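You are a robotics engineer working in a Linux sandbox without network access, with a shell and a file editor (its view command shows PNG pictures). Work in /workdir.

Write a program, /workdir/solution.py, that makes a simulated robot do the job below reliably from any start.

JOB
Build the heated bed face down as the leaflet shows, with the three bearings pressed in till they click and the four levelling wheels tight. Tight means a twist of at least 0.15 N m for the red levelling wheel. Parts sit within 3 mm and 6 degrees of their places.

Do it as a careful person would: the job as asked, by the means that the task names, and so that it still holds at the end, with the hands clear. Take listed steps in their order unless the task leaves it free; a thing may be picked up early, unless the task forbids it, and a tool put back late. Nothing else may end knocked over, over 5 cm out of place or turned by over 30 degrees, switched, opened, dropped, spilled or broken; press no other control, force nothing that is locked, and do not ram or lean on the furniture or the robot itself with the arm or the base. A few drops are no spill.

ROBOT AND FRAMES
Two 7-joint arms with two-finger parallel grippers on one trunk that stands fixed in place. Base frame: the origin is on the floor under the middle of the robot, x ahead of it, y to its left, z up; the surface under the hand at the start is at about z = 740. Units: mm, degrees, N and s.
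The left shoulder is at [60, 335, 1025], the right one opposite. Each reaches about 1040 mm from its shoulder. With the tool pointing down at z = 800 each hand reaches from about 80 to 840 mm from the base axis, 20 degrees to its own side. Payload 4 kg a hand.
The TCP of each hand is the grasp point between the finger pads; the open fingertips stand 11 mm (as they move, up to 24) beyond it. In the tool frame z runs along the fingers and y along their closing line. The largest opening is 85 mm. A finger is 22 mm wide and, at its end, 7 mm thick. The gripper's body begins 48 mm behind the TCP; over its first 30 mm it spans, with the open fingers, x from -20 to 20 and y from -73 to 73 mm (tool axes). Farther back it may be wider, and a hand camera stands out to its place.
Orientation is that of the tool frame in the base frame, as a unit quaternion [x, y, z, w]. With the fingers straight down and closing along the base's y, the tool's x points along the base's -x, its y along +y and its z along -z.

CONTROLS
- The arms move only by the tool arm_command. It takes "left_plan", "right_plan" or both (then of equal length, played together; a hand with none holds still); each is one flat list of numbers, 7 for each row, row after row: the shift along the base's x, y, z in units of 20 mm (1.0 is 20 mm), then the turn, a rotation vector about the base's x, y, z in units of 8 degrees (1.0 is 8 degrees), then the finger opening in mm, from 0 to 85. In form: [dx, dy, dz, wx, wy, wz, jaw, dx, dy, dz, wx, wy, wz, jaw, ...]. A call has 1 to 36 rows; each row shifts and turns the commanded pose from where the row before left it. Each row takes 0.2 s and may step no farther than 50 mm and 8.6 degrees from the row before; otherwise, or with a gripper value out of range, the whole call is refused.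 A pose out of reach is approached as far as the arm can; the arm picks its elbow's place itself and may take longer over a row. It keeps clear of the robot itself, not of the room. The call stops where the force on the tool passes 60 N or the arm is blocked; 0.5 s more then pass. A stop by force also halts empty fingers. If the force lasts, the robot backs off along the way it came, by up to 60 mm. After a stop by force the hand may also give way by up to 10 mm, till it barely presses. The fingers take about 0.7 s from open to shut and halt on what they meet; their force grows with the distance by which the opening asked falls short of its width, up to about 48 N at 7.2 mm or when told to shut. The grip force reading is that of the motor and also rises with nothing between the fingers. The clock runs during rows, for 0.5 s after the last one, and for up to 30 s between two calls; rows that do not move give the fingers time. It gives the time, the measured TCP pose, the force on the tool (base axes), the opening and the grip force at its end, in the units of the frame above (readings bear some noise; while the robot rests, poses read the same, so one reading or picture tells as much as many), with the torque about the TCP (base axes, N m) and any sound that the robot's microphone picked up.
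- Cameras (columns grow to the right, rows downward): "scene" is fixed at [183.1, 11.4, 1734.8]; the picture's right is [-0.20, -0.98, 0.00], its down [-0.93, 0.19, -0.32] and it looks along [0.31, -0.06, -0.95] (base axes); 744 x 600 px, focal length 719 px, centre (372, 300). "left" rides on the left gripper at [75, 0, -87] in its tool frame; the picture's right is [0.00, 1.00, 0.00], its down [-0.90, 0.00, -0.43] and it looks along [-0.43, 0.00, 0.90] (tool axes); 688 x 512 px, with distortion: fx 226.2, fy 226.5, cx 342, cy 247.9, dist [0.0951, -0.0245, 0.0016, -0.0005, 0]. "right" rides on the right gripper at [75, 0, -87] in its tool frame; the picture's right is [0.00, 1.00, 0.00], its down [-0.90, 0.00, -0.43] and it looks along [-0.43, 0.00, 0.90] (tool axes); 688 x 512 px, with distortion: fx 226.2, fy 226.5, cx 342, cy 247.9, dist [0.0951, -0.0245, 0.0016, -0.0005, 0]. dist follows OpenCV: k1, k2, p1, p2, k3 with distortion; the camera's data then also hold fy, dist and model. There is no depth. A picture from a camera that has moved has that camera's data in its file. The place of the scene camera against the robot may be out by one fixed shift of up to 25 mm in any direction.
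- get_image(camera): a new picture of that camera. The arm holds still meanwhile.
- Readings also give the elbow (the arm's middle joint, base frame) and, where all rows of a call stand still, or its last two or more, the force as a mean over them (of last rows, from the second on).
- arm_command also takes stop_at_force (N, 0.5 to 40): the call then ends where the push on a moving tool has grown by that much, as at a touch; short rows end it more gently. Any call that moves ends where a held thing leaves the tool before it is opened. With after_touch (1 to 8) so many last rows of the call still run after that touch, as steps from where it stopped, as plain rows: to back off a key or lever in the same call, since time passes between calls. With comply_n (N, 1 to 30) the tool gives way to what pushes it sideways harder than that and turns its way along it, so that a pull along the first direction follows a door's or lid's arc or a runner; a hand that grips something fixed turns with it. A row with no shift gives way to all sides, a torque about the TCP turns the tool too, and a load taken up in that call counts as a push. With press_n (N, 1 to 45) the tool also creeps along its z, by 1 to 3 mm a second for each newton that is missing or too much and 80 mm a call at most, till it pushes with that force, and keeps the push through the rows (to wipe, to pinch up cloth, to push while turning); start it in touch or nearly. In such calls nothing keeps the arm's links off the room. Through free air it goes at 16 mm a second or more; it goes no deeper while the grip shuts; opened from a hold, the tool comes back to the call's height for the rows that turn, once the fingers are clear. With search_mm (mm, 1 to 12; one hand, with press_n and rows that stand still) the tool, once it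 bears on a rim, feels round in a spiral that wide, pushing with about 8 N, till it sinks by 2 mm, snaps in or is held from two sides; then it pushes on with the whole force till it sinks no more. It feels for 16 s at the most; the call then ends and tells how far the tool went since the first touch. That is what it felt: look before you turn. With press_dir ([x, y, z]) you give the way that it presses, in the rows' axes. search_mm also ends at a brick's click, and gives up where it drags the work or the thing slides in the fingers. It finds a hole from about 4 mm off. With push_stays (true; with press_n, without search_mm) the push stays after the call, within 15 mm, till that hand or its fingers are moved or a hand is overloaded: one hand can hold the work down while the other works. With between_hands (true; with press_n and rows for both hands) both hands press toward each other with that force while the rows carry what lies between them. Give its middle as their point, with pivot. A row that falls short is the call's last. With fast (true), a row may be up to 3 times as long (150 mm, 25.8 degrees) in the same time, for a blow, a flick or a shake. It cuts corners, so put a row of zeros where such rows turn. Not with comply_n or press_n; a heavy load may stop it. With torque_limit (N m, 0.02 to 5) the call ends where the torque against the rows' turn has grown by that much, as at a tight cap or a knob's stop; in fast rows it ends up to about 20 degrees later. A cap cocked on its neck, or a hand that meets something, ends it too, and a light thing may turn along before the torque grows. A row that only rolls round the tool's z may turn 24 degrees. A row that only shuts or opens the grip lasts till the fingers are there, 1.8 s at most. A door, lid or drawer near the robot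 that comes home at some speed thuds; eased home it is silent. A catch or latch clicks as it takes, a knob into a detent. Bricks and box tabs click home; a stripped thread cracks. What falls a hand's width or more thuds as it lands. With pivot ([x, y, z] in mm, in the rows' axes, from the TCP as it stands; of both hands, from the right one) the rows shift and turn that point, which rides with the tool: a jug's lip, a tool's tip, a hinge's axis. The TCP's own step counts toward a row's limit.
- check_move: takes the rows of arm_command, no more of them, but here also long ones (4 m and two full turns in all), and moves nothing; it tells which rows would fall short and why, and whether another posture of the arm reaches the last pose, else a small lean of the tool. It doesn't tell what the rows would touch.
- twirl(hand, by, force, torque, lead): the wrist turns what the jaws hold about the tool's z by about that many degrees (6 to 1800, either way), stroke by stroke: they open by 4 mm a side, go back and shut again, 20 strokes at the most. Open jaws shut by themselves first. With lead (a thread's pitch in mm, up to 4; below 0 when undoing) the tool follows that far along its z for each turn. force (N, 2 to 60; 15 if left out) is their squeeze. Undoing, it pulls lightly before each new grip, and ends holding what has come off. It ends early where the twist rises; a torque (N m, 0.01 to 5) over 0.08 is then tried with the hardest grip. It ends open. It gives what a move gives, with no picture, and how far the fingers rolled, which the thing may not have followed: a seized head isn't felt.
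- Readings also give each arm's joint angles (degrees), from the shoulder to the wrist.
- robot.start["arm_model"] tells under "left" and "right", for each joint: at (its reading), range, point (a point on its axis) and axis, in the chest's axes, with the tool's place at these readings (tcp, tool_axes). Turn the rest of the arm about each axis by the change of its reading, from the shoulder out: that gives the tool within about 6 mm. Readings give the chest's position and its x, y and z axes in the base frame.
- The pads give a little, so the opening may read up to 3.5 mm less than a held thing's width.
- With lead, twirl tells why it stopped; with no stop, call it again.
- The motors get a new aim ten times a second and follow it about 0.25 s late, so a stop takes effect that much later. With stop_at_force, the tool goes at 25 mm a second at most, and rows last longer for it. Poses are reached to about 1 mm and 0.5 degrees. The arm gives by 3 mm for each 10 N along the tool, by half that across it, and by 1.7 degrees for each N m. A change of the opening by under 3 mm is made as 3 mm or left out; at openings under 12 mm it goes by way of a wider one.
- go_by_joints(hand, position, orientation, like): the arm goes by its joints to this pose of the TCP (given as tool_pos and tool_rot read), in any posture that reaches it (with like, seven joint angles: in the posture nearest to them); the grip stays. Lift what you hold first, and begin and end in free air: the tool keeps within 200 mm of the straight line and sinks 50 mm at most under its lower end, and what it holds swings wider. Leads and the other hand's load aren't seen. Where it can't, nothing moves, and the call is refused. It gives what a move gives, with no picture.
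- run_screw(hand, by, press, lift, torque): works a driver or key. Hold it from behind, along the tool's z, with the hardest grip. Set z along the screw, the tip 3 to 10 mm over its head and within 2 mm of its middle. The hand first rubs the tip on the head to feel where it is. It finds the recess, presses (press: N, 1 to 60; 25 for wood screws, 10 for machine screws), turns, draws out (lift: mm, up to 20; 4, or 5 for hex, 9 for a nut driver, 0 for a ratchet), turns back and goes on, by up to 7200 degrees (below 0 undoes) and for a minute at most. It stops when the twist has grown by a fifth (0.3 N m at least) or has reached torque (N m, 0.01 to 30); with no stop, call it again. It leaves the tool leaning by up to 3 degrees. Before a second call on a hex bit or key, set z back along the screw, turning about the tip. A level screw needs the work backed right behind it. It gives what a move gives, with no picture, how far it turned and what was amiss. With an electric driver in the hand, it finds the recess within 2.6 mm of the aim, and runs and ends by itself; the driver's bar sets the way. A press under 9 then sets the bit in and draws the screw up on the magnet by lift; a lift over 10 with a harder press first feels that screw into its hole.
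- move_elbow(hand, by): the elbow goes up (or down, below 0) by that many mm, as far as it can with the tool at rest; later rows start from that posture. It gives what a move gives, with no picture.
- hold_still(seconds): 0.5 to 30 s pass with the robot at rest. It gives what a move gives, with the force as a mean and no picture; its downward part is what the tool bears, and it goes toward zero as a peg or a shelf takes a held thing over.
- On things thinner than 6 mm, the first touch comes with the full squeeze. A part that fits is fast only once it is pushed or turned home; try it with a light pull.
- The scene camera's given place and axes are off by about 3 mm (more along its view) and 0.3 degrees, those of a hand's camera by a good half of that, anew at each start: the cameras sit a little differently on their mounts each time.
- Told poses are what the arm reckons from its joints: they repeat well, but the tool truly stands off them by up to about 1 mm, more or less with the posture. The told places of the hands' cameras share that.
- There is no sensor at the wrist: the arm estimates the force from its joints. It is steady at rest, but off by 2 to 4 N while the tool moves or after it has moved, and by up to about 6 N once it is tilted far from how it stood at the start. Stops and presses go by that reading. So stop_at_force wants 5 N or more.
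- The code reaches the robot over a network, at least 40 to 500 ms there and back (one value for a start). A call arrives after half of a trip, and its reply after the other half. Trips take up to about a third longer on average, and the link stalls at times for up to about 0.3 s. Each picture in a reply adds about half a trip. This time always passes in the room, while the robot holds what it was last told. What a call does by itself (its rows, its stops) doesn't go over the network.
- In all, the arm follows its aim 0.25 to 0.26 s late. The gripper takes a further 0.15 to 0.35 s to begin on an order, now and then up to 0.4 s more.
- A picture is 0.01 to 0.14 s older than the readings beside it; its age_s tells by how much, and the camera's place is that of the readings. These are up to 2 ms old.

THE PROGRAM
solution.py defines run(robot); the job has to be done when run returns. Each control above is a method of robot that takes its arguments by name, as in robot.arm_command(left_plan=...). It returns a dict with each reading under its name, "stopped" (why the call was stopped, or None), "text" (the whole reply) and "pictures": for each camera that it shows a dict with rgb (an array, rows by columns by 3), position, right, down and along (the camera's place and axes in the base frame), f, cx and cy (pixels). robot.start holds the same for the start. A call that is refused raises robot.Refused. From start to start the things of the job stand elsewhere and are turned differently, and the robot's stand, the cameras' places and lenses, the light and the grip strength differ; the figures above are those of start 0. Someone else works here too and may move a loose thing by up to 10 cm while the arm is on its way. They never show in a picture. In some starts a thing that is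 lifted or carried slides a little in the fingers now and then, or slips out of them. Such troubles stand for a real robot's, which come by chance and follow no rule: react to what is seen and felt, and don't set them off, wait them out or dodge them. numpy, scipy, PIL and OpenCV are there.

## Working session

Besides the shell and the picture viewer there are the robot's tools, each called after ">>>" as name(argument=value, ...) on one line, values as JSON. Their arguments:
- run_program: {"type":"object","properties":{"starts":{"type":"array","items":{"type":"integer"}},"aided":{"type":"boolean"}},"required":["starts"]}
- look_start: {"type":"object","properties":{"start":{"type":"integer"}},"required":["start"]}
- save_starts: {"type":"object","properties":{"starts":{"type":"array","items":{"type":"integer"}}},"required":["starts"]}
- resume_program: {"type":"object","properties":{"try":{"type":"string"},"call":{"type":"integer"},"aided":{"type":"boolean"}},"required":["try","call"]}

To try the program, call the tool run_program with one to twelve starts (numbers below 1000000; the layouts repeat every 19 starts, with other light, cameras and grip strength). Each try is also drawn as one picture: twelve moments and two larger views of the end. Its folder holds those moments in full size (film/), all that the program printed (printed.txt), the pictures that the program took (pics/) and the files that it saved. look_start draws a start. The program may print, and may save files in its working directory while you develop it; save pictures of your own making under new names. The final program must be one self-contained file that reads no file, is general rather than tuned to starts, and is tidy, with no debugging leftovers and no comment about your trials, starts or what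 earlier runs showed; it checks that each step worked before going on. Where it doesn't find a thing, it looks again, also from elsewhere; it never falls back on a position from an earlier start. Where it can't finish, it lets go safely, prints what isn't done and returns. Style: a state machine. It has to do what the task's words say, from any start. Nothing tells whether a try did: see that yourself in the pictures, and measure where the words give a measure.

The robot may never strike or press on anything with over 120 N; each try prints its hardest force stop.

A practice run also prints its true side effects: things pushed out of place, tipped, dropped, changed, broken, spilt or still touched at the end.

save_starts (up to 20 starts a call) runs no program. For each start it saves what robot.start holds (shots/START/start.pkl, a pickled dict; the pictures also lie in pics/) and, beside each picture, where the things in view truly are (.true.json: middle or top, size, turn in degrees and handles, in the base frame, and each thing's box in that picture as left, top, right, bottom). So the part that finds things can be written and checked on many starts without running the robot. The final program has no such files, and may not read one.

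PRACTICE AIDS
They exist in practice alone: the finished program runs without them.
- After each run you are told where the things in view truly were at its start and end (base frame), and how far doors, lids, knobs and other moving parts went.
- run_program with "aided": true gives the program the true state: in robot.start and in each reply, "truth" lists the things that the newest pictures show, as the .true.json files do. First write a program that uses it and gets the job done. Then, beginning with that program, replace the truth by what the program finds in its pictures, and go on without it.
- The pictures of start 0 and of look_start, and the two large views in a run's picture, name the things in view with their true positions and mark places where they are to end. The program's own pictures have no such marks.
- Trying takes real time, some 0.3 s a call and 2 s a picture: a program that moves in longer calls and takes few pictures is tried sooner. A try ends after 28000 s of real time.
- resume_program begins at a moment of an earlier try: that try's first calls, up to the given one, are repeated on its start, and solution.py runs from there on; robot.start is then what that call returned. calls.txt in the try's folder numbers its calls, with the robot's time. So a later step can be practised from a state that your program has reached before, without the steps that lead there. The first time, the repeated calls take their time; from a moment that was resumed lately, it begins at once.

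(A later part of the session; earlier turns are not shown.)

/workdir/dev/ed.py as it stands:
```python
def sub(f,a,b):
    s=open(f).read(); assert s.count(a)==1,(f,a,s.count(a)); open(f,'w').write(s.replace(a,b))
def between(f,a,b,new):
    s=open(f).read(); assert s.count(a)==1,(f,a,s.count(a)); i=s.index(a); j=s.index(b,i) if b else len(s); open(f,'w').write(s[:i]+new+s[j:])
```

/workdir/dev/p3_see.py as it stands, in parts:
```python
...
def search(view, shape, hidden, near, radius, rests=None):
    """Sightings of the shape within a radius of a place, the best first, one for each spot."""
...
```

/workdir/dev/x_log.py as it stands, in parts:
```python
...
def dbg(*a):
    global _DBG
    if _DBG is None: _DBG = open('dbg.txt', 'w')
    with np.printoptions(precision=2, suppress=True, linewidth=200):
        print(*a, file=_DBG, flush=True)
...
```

```bash
cd /workdir/dev && for f in p2_parts.py p6_plan.py p7_hands.py p8_job.py; do diff old/v25/$f $f | grep -v 'dbg(' | cut -c1-170; done; cat mk.sh lint.py
```

```text
109a110
> BEARING_CROSSWISE = Grip(15, (0, 0, 3), (0, 180), spare=9)
10c10
<     along the part, and a skew that the closing fingers take out by turning the part."""
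---
>     along the part, a skew that the closing fingers take out by turning the part, and another grip than its usual one."""
12c12
<     def __init__(self, shape, yaw, lean=0.0, along=0.0, skew=0.0):
---
>     def __init__(self, shape, yaw, lean=0.0, along=0.0, skew=0.0, grip=None):
14c14,15
<         self.opening = 85.0 if skew else shape.grip.opening
---
>         self.grip = grip or shape.grip
>         self.opening = 85.0 if skew else self.grip.opening
20c21
<         tip = spin(pose.yaw) @ self.shape.grip.tip + self.along * heading(yaw)
---
>         tip = spin(pose.yaw) @ self.grip.tip + self.along * heading(yaw)
22c23
<         tool = Pose(tip + lean @ UP * finger_reach(self.shape.grip.width), lean @ spin(yaw + self.skew) @ TOOL_DOWN)
---
>         tool = Pose(tip + lean @ UP * finger_reach(self.grip.width), lean @ spin(yaw + self.skew) @ TOOL_DOWN)
34c35,38
<     return [Grasp(shape, *way) for way in itertools.product(shape.grip.turns, leans, slides, skews)]
---
>     grasps = [Grasp(shape, *way) for way in itertools.product(shape.grip.turns, leans, slides, skews)]
>     if leaning and shape is BEARING:
>         grasps += [Grasp(shape, yaw, along=along, grip=BEARING_CROSSWISE) for yaw in BEARING_CROSSWISE.turns for along in (0, 7, -7)]
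>     return grasps
78a83,84
>     # A bearing that is out of its tray comes first: it may roll, or lie in a holder.
>     things = [thing for thing in bench.loose(BEARING) if thing.base is None and seats[0].shape is BEARING] or bench.loose()
80c86
<         for thing in bench.loose():
---
>         for thing in things:
12c12,13
< BEARING_PROBES = [aside * heading(0) for aside in (0, 0, 2.2, -2.2, 0, 4.4, -4.4, 1.1, -1.1)]
---
> BEARING_PROBES = [np.array([across, along, 0.0]) for across, along in
>                   ((0, 0), (0, 1.2), (0, -1.2), (1.6, 0), (-1.6, 0), (0, 1.6), (0, -1.6), (3, 0), (-3, 0), (0, 0))]
204c205
---
211c212
<         if arm.measured.p[2] - stance.p[2] > (max(2.5, shape.height - shape.grip.tip[2] - 6) if thing.astray else 2.5):
---
>         if arm.measured.p[2] - stance.p[2] > (max(2.5, shape.height - grasp.grip.tip[2] - 6) if thing.astray else 2.5):
214,215c215,217
<         width = arm.grip(shape.grip.width - SQUEEZE)
<         if not shape.grip.width - 4.5 < width < (80 if grasp.skew else shape.grip.width + 2.5):
---
>         widest = grasp.opening - 4 if grasp.skew or thing.astray else grasp.grip.width + 2.5
>         if not grasp.grip.width - 4.5 < arm.grip(grasp.grip.width - SQUEEZE) < widest:
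314c316,317
<         """Lowers the load onto its seat, feeling round for the way in. A bearing rolls the last bit by itself."""
---
>         """Lowers the load onto its seat, feeling round for the way in. A bearing may ride on a lip or an end wall of its
>         holder: each step that brings it lower is kept, and from a lip it rolls the last bit by itself."""
321a325
>         centre, lowest = np.zeros(3), np.inf
333c337
<             self.steer(arm, goal.shifted(spin(goal.yaw) @ probe + (seat.rise + 1.5) * UP))
---
>             self.steer(arm, goal.shifted(spin(goal.yaw) @ (centre + probe) + (seat.rise + 1.5) * UP))
338c342,343
<             if arm.measured.p[2] - goal.p[2] < enough or arm.clicks > clicks:
---
>             left = arm.measured.p[2] - goal.p[2]
>             if left < (4.6 if probe is BEARING_PROBES[-1] else enough) or arm.clicks > clicks:
340c345,346
<             enough = 4.6 if thing.shape is BEARING else enough
---
>             if thing.shape is BEARING and left < lowest - 0.6:
>                 centre, lowest = centre + probe, left
85c85
<             centre, views = self.bench.plate.pose.p, []
---
>             centre, views, guesses = self.bench.plate.pose.p, [], []
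92,93c92,93
<                 self.hands.see_plate(arm, views[-1])
<             mount, pose, support = calibrate(views, self.bench.plate.pose)
---
>                 guesses.append(self.hands.see_plate(arm, views[-1]))
>             mount, pose, support = calibrate(views, guesses)
95c95
<             if support < 0.7 or np.abs(mount[:3]).max() > 7:
---
>             if support < 0.96 - 0.03 * self.setbacks or np.abs(mount[:3]).max() > 9:
113c113
<             thing = min(self.bench.loose(seats[0].shape), key=lambda thing: apart(thing.pose.p, HUB))
---
>             thing = min(self.bench.loose(seats[0].shape), key=lambda thing: (thing.base is not None, apart(thing.pose.p, HUB)))
205c205,206
<         handy = thing.shape is BEARING and any(cost < 4 for arm in self.arms for cost, _ in ranked_grasps(self.bench, arm, thing))
---
>         handy = (thing.shape is BEARING and not thing.pose.lean.any()
>                  and any(cost < 4 for arm in self.arms for cost, _ in ranked_grasps(self.bench, arm, thing)))
#!/bin/bash
# mk.sh [extra files]: debug build.  mk.sh final: clean build.
cd /workdir/dev
if [ "$1" = final ]; then cat p[0-9]_*.py | grep -v 'dbg(' > ../solution.py
else cat p[0-9]_*.py x_log.py "$@" > ../solution.py; fi
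python3 -m py_compile ../solution.py; python3 -m pyflakes ../solution.py 2>/dev/null; date
import ast,re,sys
src=open('/workdir/solution.py').read(); tree=ast.parse(src)
words=re.findall(r'[A-Za-z_]\w*',src)
from collections import Counter
C=Counter(words)
for n in ast.walk(tree):
    if isinstance(n,(ast.FunctionDef,ast.ClassDef)) and C[n.name]<2 and not n.name.startswith('__'): print('unused def',n.name)
    if isinstance(n,ast.FunctionDef):
        st={x.id for x in ast.walk(n) if isinstance(x,ast.Name) and isinstance(x.ctx,ast.Store)}|{a.arg for a in n.args.args}
        ld={x.id for x in ast.walk(n) if isinstance(x,ast.Name) and isinstance(x.ctx,ast.Load)}
        for v in st-ld-{'_','self'}: print('unused local',n.name,v)
for n in tree.body:
    if isinstance(n,ast.Assign):
        for x in ast.walk(n.targets[0]):
            if isinstance(x,ast.Name) and C[x.id]<2: print('unused global',x.id)
st={x.attr for x in ast.walk(tree) if isinstance(x,ast.Attribute) and isinstance(x.ctx,ast.Store)}
ld={x.attr for x in ast.walk(tree) if isinstance(x,ast.Attribute) and isinstance(x.ctx,ast.Load)}
print('attrs never read',st-ld)
import builtins
defined={x.id for x in ast.walk(tree) if isinstance(x,ast.Name) and isinstance(x.ctx,ast.Store)}|{x.name for x in ast.walk(tree) if isinstance(x,(ast.FunctionDef,ast.ClassDef,ast.ExceptHandler))}|{a.arg for a in ast.walk(tree) if isinstance(a,ast.arg)}|{(a.asname or a.name) for a in ast.walk(tree) if isinstance(a,ast.alias)}|set(dir(builtins))
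print('undefined',{x.id for x in ast.walk(tree) if isinstance(x,ast.Name)}-defined)
print('lines',src.count('\n'),'longest',max(map(len,src.split('\n'))), sum(len(l)>135 for l in src.split('\n')))
print([l for l in src.split('\n') if re.search(r'open\(|truth|pickle|dbg|import ',l)])
```

```bash
cd /workdir/dev && cat p0_head.py p2_parts.py p6_plan.py
```

```text
"""Builds the heated bed of the leaflet: cork pads, cable bracket, spacers, carriage, bearings, wheels.

Lengths are in mm, angles in degrees, places in the robot's base frame.
"""
import functools
import itertools

import cv2
import numpy as np
from scipy import fft, ndimage
from scipy.optimize import least_squares
from scipy.spatial.transform import Rotation


# ---------------------------------------------------------------- the parts

class Grip:
    """Where a part is taken: its width there, the fingertips' place, and the tool's yaws in the part's frame."""

    def __init__(self, width, tip, turns=(90, -90), spare=14.0):
        self.width, self.tip, self.turns, self.opening = width, np.array(tip, float), turns, width + spare


class Shape:
    """A kind of part, in its own frame, with the origin at its underside.

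    solids: its convex pieces of one colour; others: the rest of it; marks: edges between light and dark on
    its upper faces; period: the turn after which it looks the same; rough: how ragged its outline is; gaps:
    how many pixels may lie between its patches of colour; clue: a light and a dark spot that tell its ends apart.
    rests are the outlines that it has when it lies on one side or another, its upright self first.
    """

    def __init__(self, name, count, colour, solids, grip=None, marks=None, others=(), period=360.0, rough=0.0, gaps=1,
                 clue=None):
        self.name, self.count, self.colour, self.solids, self.grip = name, count, colour, solids, grip
        self.marks = np.zeros((0, 6)) if marks is None else marks
        self.bodies = solids + list(others)
        self.period, self.rough, self.gaps, self.clue = period, rough, gaps, clue
        self.low, self.high = np.vstack(solids).min(0), np.vstack(solids).max(0)
        self.height = self.high[2]
        self.radius = float(np.linalg.norm(np.vstack(self.bodies)[:, :2], axis=1).max())
        self.upright, self.rests = self, [self]

    def tipped_over(self, angle, width, turns, period, tip=(0, 0, 2)):
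        """The shape that the part has after tipping over about its y axis; it is then gripped along that axis."""
        solids = [solid @ turn([0, angle, 0]).T for solid in self.solids]
        low, high = np.vstack(solids).min(0), np.vstack(solids).max(0)
        solids = [solid - at_height((low + high) / 2, low[2]) for solid in solids]
        rest = Shape(self.name, 0, self.colour, solids, Grip(width, tip, turns), period=period, rough=self.rough)
        rest.upright = self
        return rest

    @property
    def tipped(self):
        return self.upright is not self

    def middle(self, pose):
        return pose((self.low + self.high) / 2)

    def turns(self):
        """The turns about its upright axis that leave it as it was."""
        return np.arange(0, 360, self.period or 15.0)


BENCH = 740.0
BENCH_AREA = np.array([[315.0, -540.0], [920.0, 540.0]])
PLATE_TOP = 3.0
SCREW_TOP = 38.0
SCREWS = [np.array([x, y, 0.0]) for x, y in ((-62, 62), (62, 62), (62, -62), (-62, -62))]
HOLDERS = [np.array([x, y, 0.0]) for x, y in ((-23, 26), (23, 26), (0, -26))]


def on_bench(point):
    return bool(np.all((point[:2] > BENCH_AREA[0]) & (point[:2] < BENCH_AREA[1])))


def plate_marks():
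    marks = [darker(frame_edges(-72.8, 72.8, -72.8, 72.8, 3.1, inset=5))]
    marks += [frame_edges(x - 1.05, x + 1.05, -34, 34, 5.6, sides="EW") for x in (-53.5, -6.5, 6.5, 53.5)]
    marks += [frame_edges(x - 14, x + 14, y - 1.05, y + 1.05, 5.6, sides="NS") for x in (-30, 30) for y in (-50.5, 50.5)]
    return np.vstack(marks)


def carriage_solids():
    solids = [box(-14, 14, -6, 6, 3, 22)]
    for x, y, _ in HOLDERS:
        solids += [box(x - 15, x + 15, y - 10.5, y + 10.5, 3, 8), box(x - 11, x + 11, y - 10.5, y + 10.5, 3, 16)]
    return solids


def carriage_marks():
    eye = ring_edges(9.8, 3, 62, 62, 28)
    corner = np.vstack([stroke((42, 1, 3), (42, 26, 3)), stroke((43, 28.7, 3), (61.3, 51, 3)), eye[eye[:, 0] + eye[:, 1] > 116],
                        stroke((51.2, 60.7, 3), (29, 41, 3)), darker(ring_edges(3.3, 3, 62, 62, 16))])
    half = np.vstack([corner, darker(corner * [-1, 1, 1, -1, 1, 1])])
    return np.vstack([half, half * [-1, -1, 1, -1, -1, 1]])


def carriage_frame():
    arms = [np.vstack([cylinder(9.8, 0, 3, x, y, 12), cylinder(9.5, 0, 3, x * 0.55, y * 0.52, 12)]) for x, y, _ in SCREWS]
    return [box(-42, 42, -41, 41, 0, 3)] + arms


ALL_ROUND = tuple(range(0, 360, 15))
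PLATE = Shape("plate", 1, None, [box(-75, 75, -75, 75, 0, PLATE_TOP)], marks=plate_marks(),
              others=[cylinder(2.5, 0, SCREW_TOP, x, y, 8) for x, y, _ in SCREWS], clue=[(-66, 37, 3), (66, -37, 3)])
PAD = Shape("cork pad", 2, "cork", [box(-21, 21, -48, 48, 0, 10)], Grip(42, (0, 0, 3.5)), period=180.0, gaps=2)
BRACKET = Shape("cable bracket", 1, "blue",
                [box(-10, 10, -10, 14, 3, 7), box(-10, 10, 14, 42, 0, 7), box(-10, -6, 14, 42, 0, 17), box(6, 10, 14, 42, 0, 17)],
                Grip(20, (0, 26, 5)), darker(ring_edges(2.9, 7, n=16)), clue=[(0, 8, 7), (0, 0, 7)])
LONG_SPACER = Shape("long spacer", 3, "orange", [cylinder(7.9, 0, 18)], Grip(16, (0, 0, 6), ALL_ROUND),
                    darker(ring_edges(3.1, 18)), period=0.0)
SHORT_SPACER = Shape("short spacer", 1, "grey", [cylinder(7.9, 0, 14)], Grip(16, (0, 0, 4), ALL_ROUND),
                     darker(ring_edges(3.1, 14)), period=0.0)
CARRIAGE = Shape("carriage", 1, "green", carriage_solids(), Grip(28, (0, 0, 6)), carriage_marks(), carriage_frame(), gaps=12)
WHEEL = Shape("levelling wheel", 4, "red", [cylinder(20.5, 3, 15, n=60), cylinder(7, 0, 15)], Grip(42, (0, 0, 4), ALL_ROUND),
              darker(ring_edges(2.9, 15, n=16)), period=0.0, rough=0.7)
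BEARING = Shape("bearing", 3, "pale", [cylinder(7.5, -12, 12, n=24)[:, [2, 0, 1]] + 7.5 * UP], Grip(24, (0, 0, 5.7), spare=10),
                period=180.0)
TRAY = Shape("bearing tray", 1, "pale", [box(-73, 73, -20, 20, 0, 9)], marks=frame_edges(-73, 73, -20, 20, 9), period=180.0)

BEARING_CROSSWISE = Grip(15, (0, 0, 3), (0, 180), spare=9)
WHEEL_ON_RIM = WHEEL.tipped_over(-90, 42, (0,), 360.0, tip=(5, 0, 13))
WHEEL_UPTURNED = WHEEL.tipped_over(180, 42, ALL_ROUND, 0.0)
WHEEL.rests.append(WHEEL_ON_RIM)
LONG_SPACER.rests.append(LONG_SPACER.tipped_over(90, 16, (0, 180), 180.0))
SHORT_SPACER.rests.append(SHORT_SPACER.tipped_over(90, 16, (0, 180), 180.0))
BRACKET.rests += [BRACKET.tipped_over(angle, 52, turns, 360.0) for angle, turns in ((-90, (0,)), (90, (180,)), (180, (0, 180)))]

LOOSE_SHAPES = (TRAY, CARRIAGE, PAD, BRACKET, LONG_SPACER, SHORT_SPACER, WHEEL)
TRAY_POCKETS = [Pose([x, 0, 4.5]) for x in (-50, 0, 50)]
WHEEL_SEATED = 24.0


class Seat:
    """Where a part belongs on the plate, and how far above that it first meets what it goes on or into."""

    def __init__(self, shape, place, rise):
        self.shape, self.place, self.rise = shape, Pose(place), rise


def on_screw(shape, screw, z, underside=0.0):
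    return Seat(shape, screw + z * UP, SCREW_TOP - z - underside)


PAD_SEATS = [Seat(PAD, (x, 0, PLATE_TOP), 2.6) for x in (-30, 30)]
BRACKET_SEAT = on_screw(BRACKET, SCREWS[0], 0.0, underside=3.0)
SPACER_SEATS = [on_screw(LONG_SPACER, screw, PLATE_TOP) for screw in SCREWS[1:]] + [on_screw(SHORT_SPACER, SCREWS[0], 7.0)]
CARRIAGE_SEAT = Seat(CARRIAGE, (0, 0, 21.0), SCREW_TOP - 21.0)
BEARING_SEATS = [Seat(BEARING, holder + 27.0 * UP, 7.0) for holder in HOLDERS]
WHEEL_SEATS = [on_screw(WHEEL, screw, WHEEL_SEATED + 3.0) for screw in SCREWS]
SEATS = PAD_SEATS + [BRACKET_SEAT] + SPACER_SEATS + [CARRIAGE_SEAT] + BEARING_SEATS + WHEEL_SEATS


# ---------------------------------------------------------------- choosing grasps and places

RIGHTING_LEANS = (-20.0, 55.0)


class Grasp:
    """A way to take a part: the tool's yaw against the part's, a lean about the fingers' closing line, a slide
    along the part, a skew that the closing fingers take out by turning the part, and another grip than its usual one."""

    def __init__(self, shape, yaw, lean=0.0, along=0.0, skew=0.0, grip=None):
        self.shape, self.yaw, self.lean, self.along, self.skew = shape, yaw, lean, along, skew
        self.grip = grip or shape.grip
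        self.opening = 85.0 if skew else self.grip.opening
        self.awkwardness = abs(lean - RIGHTING_LEANS[0] * shape.tipped) / 8 + abs(along) / 15 + abs(skew) / 6

    def stance(self, arm, pose):
        yaw = (pose.yaw if self.shape.period else 0.0) + self.yaw
        lean = turn(self.lean * heading(yaw + self.skew + 90))
        tip = spin(pose.yaw) @ self.grip.tip + self.along * heading(yaw)
        tip[2] = max(tip[2], 2 + 11 * abs(np.sin(np.radians(self.lean))))
        tool = Pose(tip + lean @ UP * finger_reach(self.grip.width), lean @ spin(yaw + self.skew) @ TOOL_DOWN)
        return arm.stance_for(Pose(pose.p, turn(pose.lean)) * tool)


def all_grasps(shape, leaning):
    if shape is WHEEL_UPTURNED:
        return [Grasp(shape, yaw, RIGHTING_LEANS[1] - 88, 6.0) for yaw in shape.grip.turns]
    if shape.tipped:
        return [Grasp(shape, yaw, lean, -4.0) for yaw in shape.grip.turns for lean in (0, -10, -20, -30)]
    leans = (0, 10, -10, 17, -17, 24, -24, 30, -30, 36, -36) if leaning else (0,)
    slides = (0, 15, -15, 30, -30) if leaning and shape is PAD else (0,)
    skews = (0, 15, -15, 28, -28, 40, -40) if leaning and shape is PAD else (0,)
    grasps = [Grasp(shape, *way) for way in itertools.product(shape.grip.turns, leans, slides, skews)]
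    if leaning and shape is BEARING:
        grasps += [Grasp(shape, yaw, along=along, grip=BEARING_CROSSWISE) for yaw in BEARING_CROSSWISE.turns for along in (0, 7, -7)]
    return grasps


def stance_cost(bench, relief, arm, stance, opening):
    """How ill a stance suits: near other things, off the mat, or at the end of the arm's reach."""
    if not arm.can_take(stance):
        return np.inf
    points = stance.pose(gripper_points(round(opening)))
    clearance, cells = relief.clearance(points), cell_index(points)
    foreign = (bench.foreign[cells] * ramp(points[:, 2] - BENCH, 90, 40)).max()
    return (6 * ramp(clearance, 4, 0) + ramp(clearance, 14, 0) + bench.off_mat[cells].max() / 50 + 3 * foreign
            + 6 * ramp(points[:, 2].min() - BENCH, 0, -3) + 1.5 * ramp(arm.spare_reach(stance.p, stance.lean), 35, 5))


def ranked_grasps(bench, arm, thing, leaning=False):
    """The grasps by which this arm can take the thing, with their costs, the best first."""
    relief = bench.relief(without=thing)
    ranked = []
    for grasp in all_grasps(thing.shape, leaning):
        stance = grasp.stance(arm, thing.pose)
        cost = stance_cost(bench, relief, arm, stance, grasp.opening) + grasp.awkwardness
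        cost += sum(2 * ramp(abs(wrap(stance.yaw - yaw, period)), period / 3, 15) for yaw in thing.blocked_yaws for period in (180, 360))
        behind = thing.shape is BRACKET and grasp.yaw < 0
        ranked.append((cost + abs(stance.yaw - arm.aim.yaw) / 600 + 1.5 * behind, grasp))
    return sorted((entry for entry in ranked if entry[0] < np.inf), key=lambda entry: entry[0])


def landing(arm, held, target, angle):
    """The stance that brings a held part to the target, turned by the angle about its own upright axis."""
    return arm.stance_for(target * Pose([0, 0, 0], spin(angle)) * held.inverse())


def best_landing(bench, relief, arm, shape, held, seat):
    """The cost and angle of the best landing on a seat; the camera should see as much of the plate as it can."""
    options = []
    for angle in shape.turns():
        stance = landing(arm, held, bench.plate.pose * seat.place, angle)
        cost = stance_cost(bench, relief, arm, stance, shape.grip.width + 8)
        options.append((cost + apart(stance.pose(CAMERA_AT), bench.plate.pose.p) / 60, angle))
    return min(options)


def best_delivery(bench, arms, seats):
    """The cheapest way to take a loose part straight to one of the seats: (arm, thing, grasp, seat), or None."""
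    relief, options = bench.relief(), []
    # A bearing that is out of its tray comes first: it may roll, or lie in a holder.
    things = [thing for thing in bench.loose(BEARING) if thing.base is None and seats[0].shape is BEARING] or bench.loose()
    for arm in arms:
        for thing in things:
            fitting = [seat for seat in seats if seat.shape is thing.shape]
            for cost, grasp in ranked_grasps(bench, arm, thing)[:2 if thing.shape.period else 1] if fitting else []:
                held = grasp.stance(arm, thing.pose).pose.inverse() * thing.pose
                for seat in fitting:
                    shared = all(other.spare_reach(bench.plate.pose(seat.place.p)) > 10 for other in arms)
                    total = cost + best_landing(bench, relief, arm, thing.shape, held, seat)[0] + arm.parked + 2 * shared
                    options.append((total, (arm, thing, grasp, seat)))
    cost, delivery = min(options, key=lambda option: option[0], default=(np.inf, None))
    return delivery if cost < np.inf else None


def setting_down(thing, yaw):
    """The tool's pose that sets its load down on the hub: level, or swung upright if it had tipped over."""
    R = spin(yaw) @ thing.place.R.T
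    if thing.shape.tipped:
        R = turn(RIGHTING_LEANS[1] * heading(yaw + 90)) @ spin(yaw) @ TOOL_DOWN
    load = thing.place(np.vstack(thing.shape.bodies)) @ R.T
    return Pose(HUB - at_height(load.mean(0), load[:, 2].min()), R)


def free_spot(bench, arms, arm, keep_free):
    """The stance at which the arm can set its load down on free mat, in reach of a hand that can fit it."""
    thing, relief, opening = arm.load, bench.relief(), round(arm.load.shape.grip.opening)
    taken = footprints([body for other in bench.things + [bench.plate] if other is not thing for body in other.bodies()])
    room = distance_from(taken | footprints(keep_free) | ~bench.mat)
    seats = [bench.plate.pose(seat.place.p) for seat in bench.open_seats(SEATS) if seat.shape is thing.shape.upright]
    served = {other: sum(other.spare_reach(seat) > 10 for seat in seats) / max(len(seats), 1) for other in arms}
    spots = HUB + list(itertools.product(np.arange(-200, 201, 10.0), np.arange(-300, 301, 10.0), [0.0]))
    spots = np.array([spot for spot in spots if arm.spare_reach(spot) > 25])
    unhandy = [4 * (1 - max(served[other] for other in arms if other.spare_reach(spot) > 25)) + apart(spot, thing.pose.p) / 150
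               for spot in spots]
    outward, (row, column), options = unit((spots - arm.shoulder) * [1, 1, 0]), cell_index(HUB), []
    for yaw in range(0, 360, 15):
        tool = setting_down(thing, yaw)
        solids = [tool(thing.place(body)) for body in thing.shape.bodies] + [tool(solid) for solid in gripper_solids(opening)]
        shadow = footprints([solid for solid in solids if solid[:, 2].min() < BENCH + 15])
        margins = cv2.erode(room, shadow[row - 55:row + 56, column - 55:column + 56].astype(np.uint8))[cell_index(spots)]
        # The wrist takes the steep lean of a righting only sideways.
        lengthwise = thing.shape.tipped * ramp(abs(outward @ heading(yaw)), 0.2, 0.6)
        costs = unhandy + 4 * ramp(margins, 22, 2) + 12 * (margins < 2) + 20 * lengthwise
        for k in np.argsort(costs)[:12]:
            stance = arm.stance_for(tool.moved(spots[k] - HUB))
            options.append((costs[k] + stance_cost(bench, relief, arm, stance, opening) + abs(stance.yaw - arm.aim.yaw) / 200, stance))
    cost, stance = min(options, key=lambda option: option[0])
    dbg('  spot cost', cost)
    if cost == np.inf:
        raise Setback("there is no free spot on the mat")
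    return stance


def in_the_way(bench, goal):
    """The loose things that the plate would meet on its way to the goal, or lie too close to there."""
    sweep = np.vstack([plate_zone(pose, 7)[0] for pose in (bench.plate.pose, goal)])
    zones = [outline_of(zone) for zone in [sweep] + plate_zone(goal, 14)]
    outlines = {thing: outline_of(np.vstack(thing.bodies())) for thing in bench.loose() if thing.base is None}
    return [thing for thing, shape in outlines.items() if any(cv2.intersectConvexConvex(shape, zone)[0] > 1 for zone in zones)]


def holding_stance(arm, plate, out, swing, flip, lean):
    """Shut fingertips on the middle of the plate's edge that faces out, the hand leaning away from the plate."""
    away = plate.yaw + out + swing
    tilt = turn(lean * heading(away + 90))
    tip = plate((60.5 + abs(swing) / 10) * heading(out) + (PLATE_TOP + 7 * np.sin(np.radians(lean))) * UP)
    return arm.stance_for(Pose(tip + tilt @ UP * finger_reach(0), tilt @ spin(away + flip) @ TOOL_DOWN))


def best_holding(bench, relief, arms, plate, seat, current=None):
    """The cost and the way (hand and stance) of holding the plate while the other hand turns this seat's wheel."""
    wheel, options = plate(seat.place.p), []
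    for (holder, worker), *way in itertools.product((arms, arms[::-1]), (0, 90, 180, 270), (0, 25, -25), (90, -90), (30, 22)):
        out, swing, _, lean = way
        if worker.spare_reach(wheel) > 5 and heading(out) @ seat.place.p < 0:
            stance = holding_stance(holder, plate, *way)
            one = np.linspace(stance.pose([0, 0, -WRIST_BACK]), holder.shoulder, 30)[:, :2]
            gap = np.linalg.norm(one[:, None] - np.linspace(wheel, worker.shoulder, 30)[:, :2], axis=2).min()
            cost = (stance_cost(bench, relief, holder, stance, 0) + 8 * ramp(gap, 260, 120) + ramp(worker.spare_reach(wheel), 25, 5)
                    + 0.3 * (lean < 30) + abs(swing) / 60)
            options.append((cost - ((holder, *way) == current), (holder, *way)))
    return min(options, key=lambda option: option[0], default=(np.inf, None))


def workplace(bench, arms):
    """Where the plate is best worked on: all its seats in reach, and few parts to be moved or handed over."""
    plate, options = bench.plate.pose, []
    takers = {thing: [arm for arm in arms if arm.spare_reach(thing.pose.p) > 10]
              or [max(arms, key=lambda arm: arm.spare_reach(thing.pose.p))] for thing in bench.loose() if thing.shape is not TRAY}
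    spots = [plate.p] + [HUB + offset for offset in itertools.product(np.arange(-70, 101, 10.0), np.arange(-120, 141, 10.0), [0.0])]
    for spot in spots:
        goal = Pose(spot, plate.R)
        spare = {seat: {arm: arm.spare_reach(goal(seat.place(seat.shape.grip.tip))) for arm in arms} for seat in SEATS}
        if min(max(reach.values()) for reach in spare.values()) < 25:
            continue
        cost = apart(spot, plate.p) / 200 + 0.5 * (spot is not spots[0])
        for thing, hands in takers.items():
            strain = np.mean([ramp(max(spare[seat][arm] for arm in hands), 30, 12) for seat in SEATS if seat.shape is thing.shape])
            cost += strain * {BEARING: 4, CARRIAGE: 4}.get(thing.shape, 1)
        cost += sum({TRAY: 50, CARRIAGE: 4}.get(thing.shape, 1) for thing in in_the_way(bench, goal))
        options.append((cost, goal))
    relief, least, best = Relief([body for tray in bench.loose(TRAY) for body in tray.bodies()]), np.inf, plate
    for cost, goal in sorted(options, key=lambda option: option[0])[:60]:
        if cost < least:
            cost += max(best_holding(bench, relief, arms, goal, seat)[0] for seat in WHEEL_SEATS)
            least, best = (cost, goal) if cost < least else (least, best)
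    return best
```

```bash
cd /workdir/runs && python3 - <<'E'
import glob,re
for f in sorted(glob.glob('0[12][0-9]_*/dbg.txt')):
    if not f.startswith(('018','019','020','022','023','024','026')): continue
    out=[];cur=None
    for l in open(f):
        if l.startswith('FIT'):
            cur=[] if 'bearing' in l else None
            if cur is not None: out.append(cur)
        elif cur is not None and l.startswith('  probe'): cur.append(re.search(r'left (\S+)',l).group(1)[:-1])
        elif cur is not None and l.startswith('  clicked'): cur.append('ok' if 'True' in l else 'NO')
    print(f[:12],' | '.join(' '.join(c) for c in out))
E
```

```text
018_start1/d -0.0 ok | 0.4 ok | -0.1 ok
018_start2/d -0.4 ok | 0.9 ok | 0.2 ok
018_start3/d 5.6 2.6 ok | 1.1 ok | -0.2 ok
018_start9/d 0.2 ok | 0.5 ok | 2.6 NO
019_start10/ 
019_start11/ -0.1 ok | -0.4 ok | -0.2 ok
019_start12/ 5.4 5.6 6.0 -0.2 ok | 2.1 0.2 ok | -0.6 ok
019_start3/d -0.3 ok | -0.0 ok | -0.1 ok
019_start4/d 0.5 ok | 0.4 ok | 0.2 ok
019_start7/d 
019_start8/d 0.0 ok | -0.1 ok | -0.4 ok
019_start9/d 0.1 ok | 0.2 ok | 0.5 ok
020_start10/ 
020_start13/ 
020_start7/d 
022_start38/ 1.2 ok | -0.1 ok | 0.7 ok
022_start39/ -0.1 ok | 1.9 ok | -0.2 ok
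022_start40/ -0.0 ok | 1.1 ok | -0.0 ok
022_start41/ -0.1 ok | -0.0 ok | 0.6 ok
022_start42/ 0.8 ok | 0.1 ok | 0.0 ok
022_start43/ -0.0 ok | 2.0 NO | 2.4 ok | 1.6 ok
022_start44/ -0.9 ok | 0.0 ok | -0.0 ok
022_start45/ 2.7 ok | 0.9 ok | 1.4 ok
022_start46/ 0.3 ok | 0.5 ok | -0.1 ok
022_start47/ -0.1 ok | 2.1 ok | 1.9 ok
023_start45/ 
024_start43/ 
026_start108 3.2 3.2 2.8 2.9 5.4 1.1 ok | 2.9 2.8 2.8 2.4 3.4 2.4 2.7 3.1 3.1 3.0 NO | 3.0 2.6 2.5 2.7 3.0 0.8 ok
```

```bash
cd /workdir/dev && python3 - <<'E'
from ed import *
sub('p7_hands.py','((0, 0), (0, 1.2), (0, -1.2), (1.6, 0), (-1.6, 0), (0, 1.6), (0, -1.6), (3, 0), (-3, 0), (0, 0))]','((0, 0), (0, 0), (0, 1.2), (0, -1.2), (1.4, 0), (-1.4, 0), (0, 1.6), (0, -1.6), (3, 0), (-3, 0), (0, 0))]')
E
bash mk.sh final && python3 lint.py && awk 'length>130 {print FILENAME": "FNR": "length}' p[0-9]_*.py | while IFS=: read f n l; do s=$(sed -n "${n// /}p" $f); case "$s" in *dbg\(*) ;; *) echo "$f:$n:$l";; esac; done | tr '\n' ' '; cat p1_geo.py
```

```text
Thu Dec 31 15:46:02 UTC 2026
attrs never read set()
undefined set()
lines 2091 longest 145 5
['import functools', 'import itertools', 'import cv2', 'import numpy as np', 'from scipy import fft, ndimage', 'from scipy.optimize import least_squares', 'from scipy.spatial.transform import Rotation']
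p1_geo.py: 133: 136 p1_geo.py: 143: 133 p5_bench.py: 174: 131 p5_bench.py: 208: 134 p6_plan.py: 37: 133 p6_plan.py: 59: 137 p6_plan.py: 129: 135 p6_plan.py: 162: 132 p6_plan.py: 173: 132 p6_plan.py: 181: 131 p7_hands.py: 156: 132 p7_hands.py: 280: 142 p7_hands.py: 283: 135 p7_hands.py: 356: 132 p7_hands.py: 432: 145 p8_job.py: 138: 139 

# ---------------------------------------------------------------- geometry

UP = np.array([0.0, 0.0, 1.0])
TOOL_DOWN = np.diag([-1.0, 1.0, -1.0])
CAMERA_AT = np.array([75.0, 0.0, -87.7])
CAMERA_AXES = Rotation.from_euler("y", 25.5, degrees=True).as_matrix()[[1, 0, 2]] * [[1], [-1], [1]]


def turn(vector):
    return Rotation.from_rotvec(np.array(vector, float), degrees=True).as_matrix()


def turn_vector(matrix):
    return Rotation.from_matrix(matrix).as_rotvec(degrees=True)


def spin(yaw):
    return turn([0.0, 0.0, yaw])


def heading(yaw):
    return np.array([np.cos(np.radians(yaw)), np.sin(np.radians(yaw)), 0.0])


def bearing_of(vector):
    return float(np.degrees(np.arctan2(vector[1], vector[0])))


def wrap(angle, period=360.0):
    return (angle + period / 2) % period - period / 2


def unit(vectors):
    return vectors / np.maximum(np.linalg.norm(vectors, axis=-1, keepdims=True), 1e-9)


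def apart(a, b):
    """Distance in the bench's plane."""
    return float(np.hypot(a[0] - b[0], a[1] - b[1]))


def at_height(point, z):
    return np.array([point[0], point[1], z], float)


def lean_of(axis):
    """The turn about a level axis that takes the upright to this one."""
    return unit(np.cross(UP, axis)) * np.degrees(np.arccos(np.clip(axis[2], -1, 1)))


class Pose:
    """A place and an orientation; calling it carries points from its own frame into the outer one."""

    def __init__(self, p, R=None):
        self.p = np.array(p, float)
        self.R = np.eye(3) if R is None else R

    def __call__(self, points):
        return np.asarray(points, float) @ self.R.T + self.p

    def __mul__(self, other):
        return Pose(self(other.p), self.R @ other.R)

    def inverse(self):
        return Pose(-self.p @ self.R, self.R.T)

    def moved(self, shift=(0, 0, 0), by=(0, 0, 0)):
        return Pose(self.p + shift, turn(by) @ self.R)

    @property
    def yaw(self):
        return bearing_of(self.R[:, 0])

    @property
    def lean(self):
        return lean_of(self.R[:, 2])

    def levelled(self, z):
        return Pose(at_height(self.p, z), spin(self.yaw))


def box(x0, x1, y0, y1, z0, z1):
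    return np.array(list(itertools.product((x0, x1), (y0, y1), (z0, z1))), float)


def circle(radius, z, x=0.0, y=0.0, n=36):
    a = np.arange(n) * 2 * np.pi / n
    return np.c_[x + radius * np.cos(a), y + radius * np.sin(a), np.full(n, float(z))]


def cylinder(radius, z0, z1, x=0.0, y=0.0, n=36):
    return np.vstack([circle(radius, z0, x, y, n), circle(radius, z1, x, y, n)])


def stroke(a, b, step=2.5):
    """Edge samples (place, direction) from a to b; seen from above, the brighter side is on the left."""
    a, b = np.array(a, float), np.array(b, float)
    n = max(2, int(np.linalg.norm(b - a) / step))
    return np.c_[a + np.outer((np.arange(n) + 0.5) / n, b - a), np.tile(unit(b - a), (n, 1))]


def frame_edges(x0, x1, y0, y1, z, inset=2.0, sides="SENW"):
    """Edge samples of a rectangle that is brighter inside."""
    lines = {"S": ((x0 + inset, y0, z), (x1 - inset, y0, z)), "E": ((x1, y0 + inset, z), (x1, y1 - inset, z)),
             "N": ((x1 - inset, y1, z), (x0 + inset, y1, z)), "W": ((x0, y1 - inset, z), (x0, y0 + inset, z))}
    return np.vstack([stroke(*lines[side]) for side in sides])


def ring_edges(radius, z, x=0.0, y=0.0, n=24):
    """Edge samples of a circle that is brighter inside."""
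    points = circle(radius, z, x, y, n)
    return np.c_[points, np.cross(UP, unit(points - [x, y, z]))]


def darker(edges):
    return edges * [1, 1, 1, -1, -1, -1]


def finger_reach(opening):
    """How far the fingertips stand beyond the TCP: they swing forward on their links as they shut."""
    return float(np.sqrt(57.5 ** 2 - (opening / 2 - 5.6) ** 2)) - 33.6


def gripper_solids(opening):
    """Convex pieces of the gripper in the tool frame."""
    tip, half = finger_reach(opening), opening / 2
    solids = [box(-18, 18, -38, 38, -80, -50)]
    for side in (1, -1):
        pad = box(-11, 11, half, half + 7, tip - 38, tip)
        back = np.vstack([box(-8, 8, half + 6, half + 13, tip - 7, tip - 7), box(-8, 8, half + 6, half + 15, tip - 38, tip - 38)])
        heel = np.vstack([box(-14, 14, half + 3, half + 26, tip - 36, tip - 36), box(-19, 19, half - 2, half + 32, tip - 52, tip - 44)])
        links = np.vstack([box(-19, 19, half - 2, half + 32, tip - 52, tip - 44), box(-19, 19, 3, 72, -80, -75)])
        solids += [piece * [1, side, 1] for piece in (pad, back, heel, links)]
    return solids


@functools.lru_cache(maxsize=None)
def gripper_points(opening):
    """Points all over the gripper and its camera, in the tool frame."""
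    solids = gripper_solids(opening) + [box(20, 100, -25, 25, -125, -68)]
    return np.vstack([a + np.outer([0, 0.25, 0.5, 0.75, 1], b - a) for solid in solids for a, b in itertools.combinations(solid, 2)])
```

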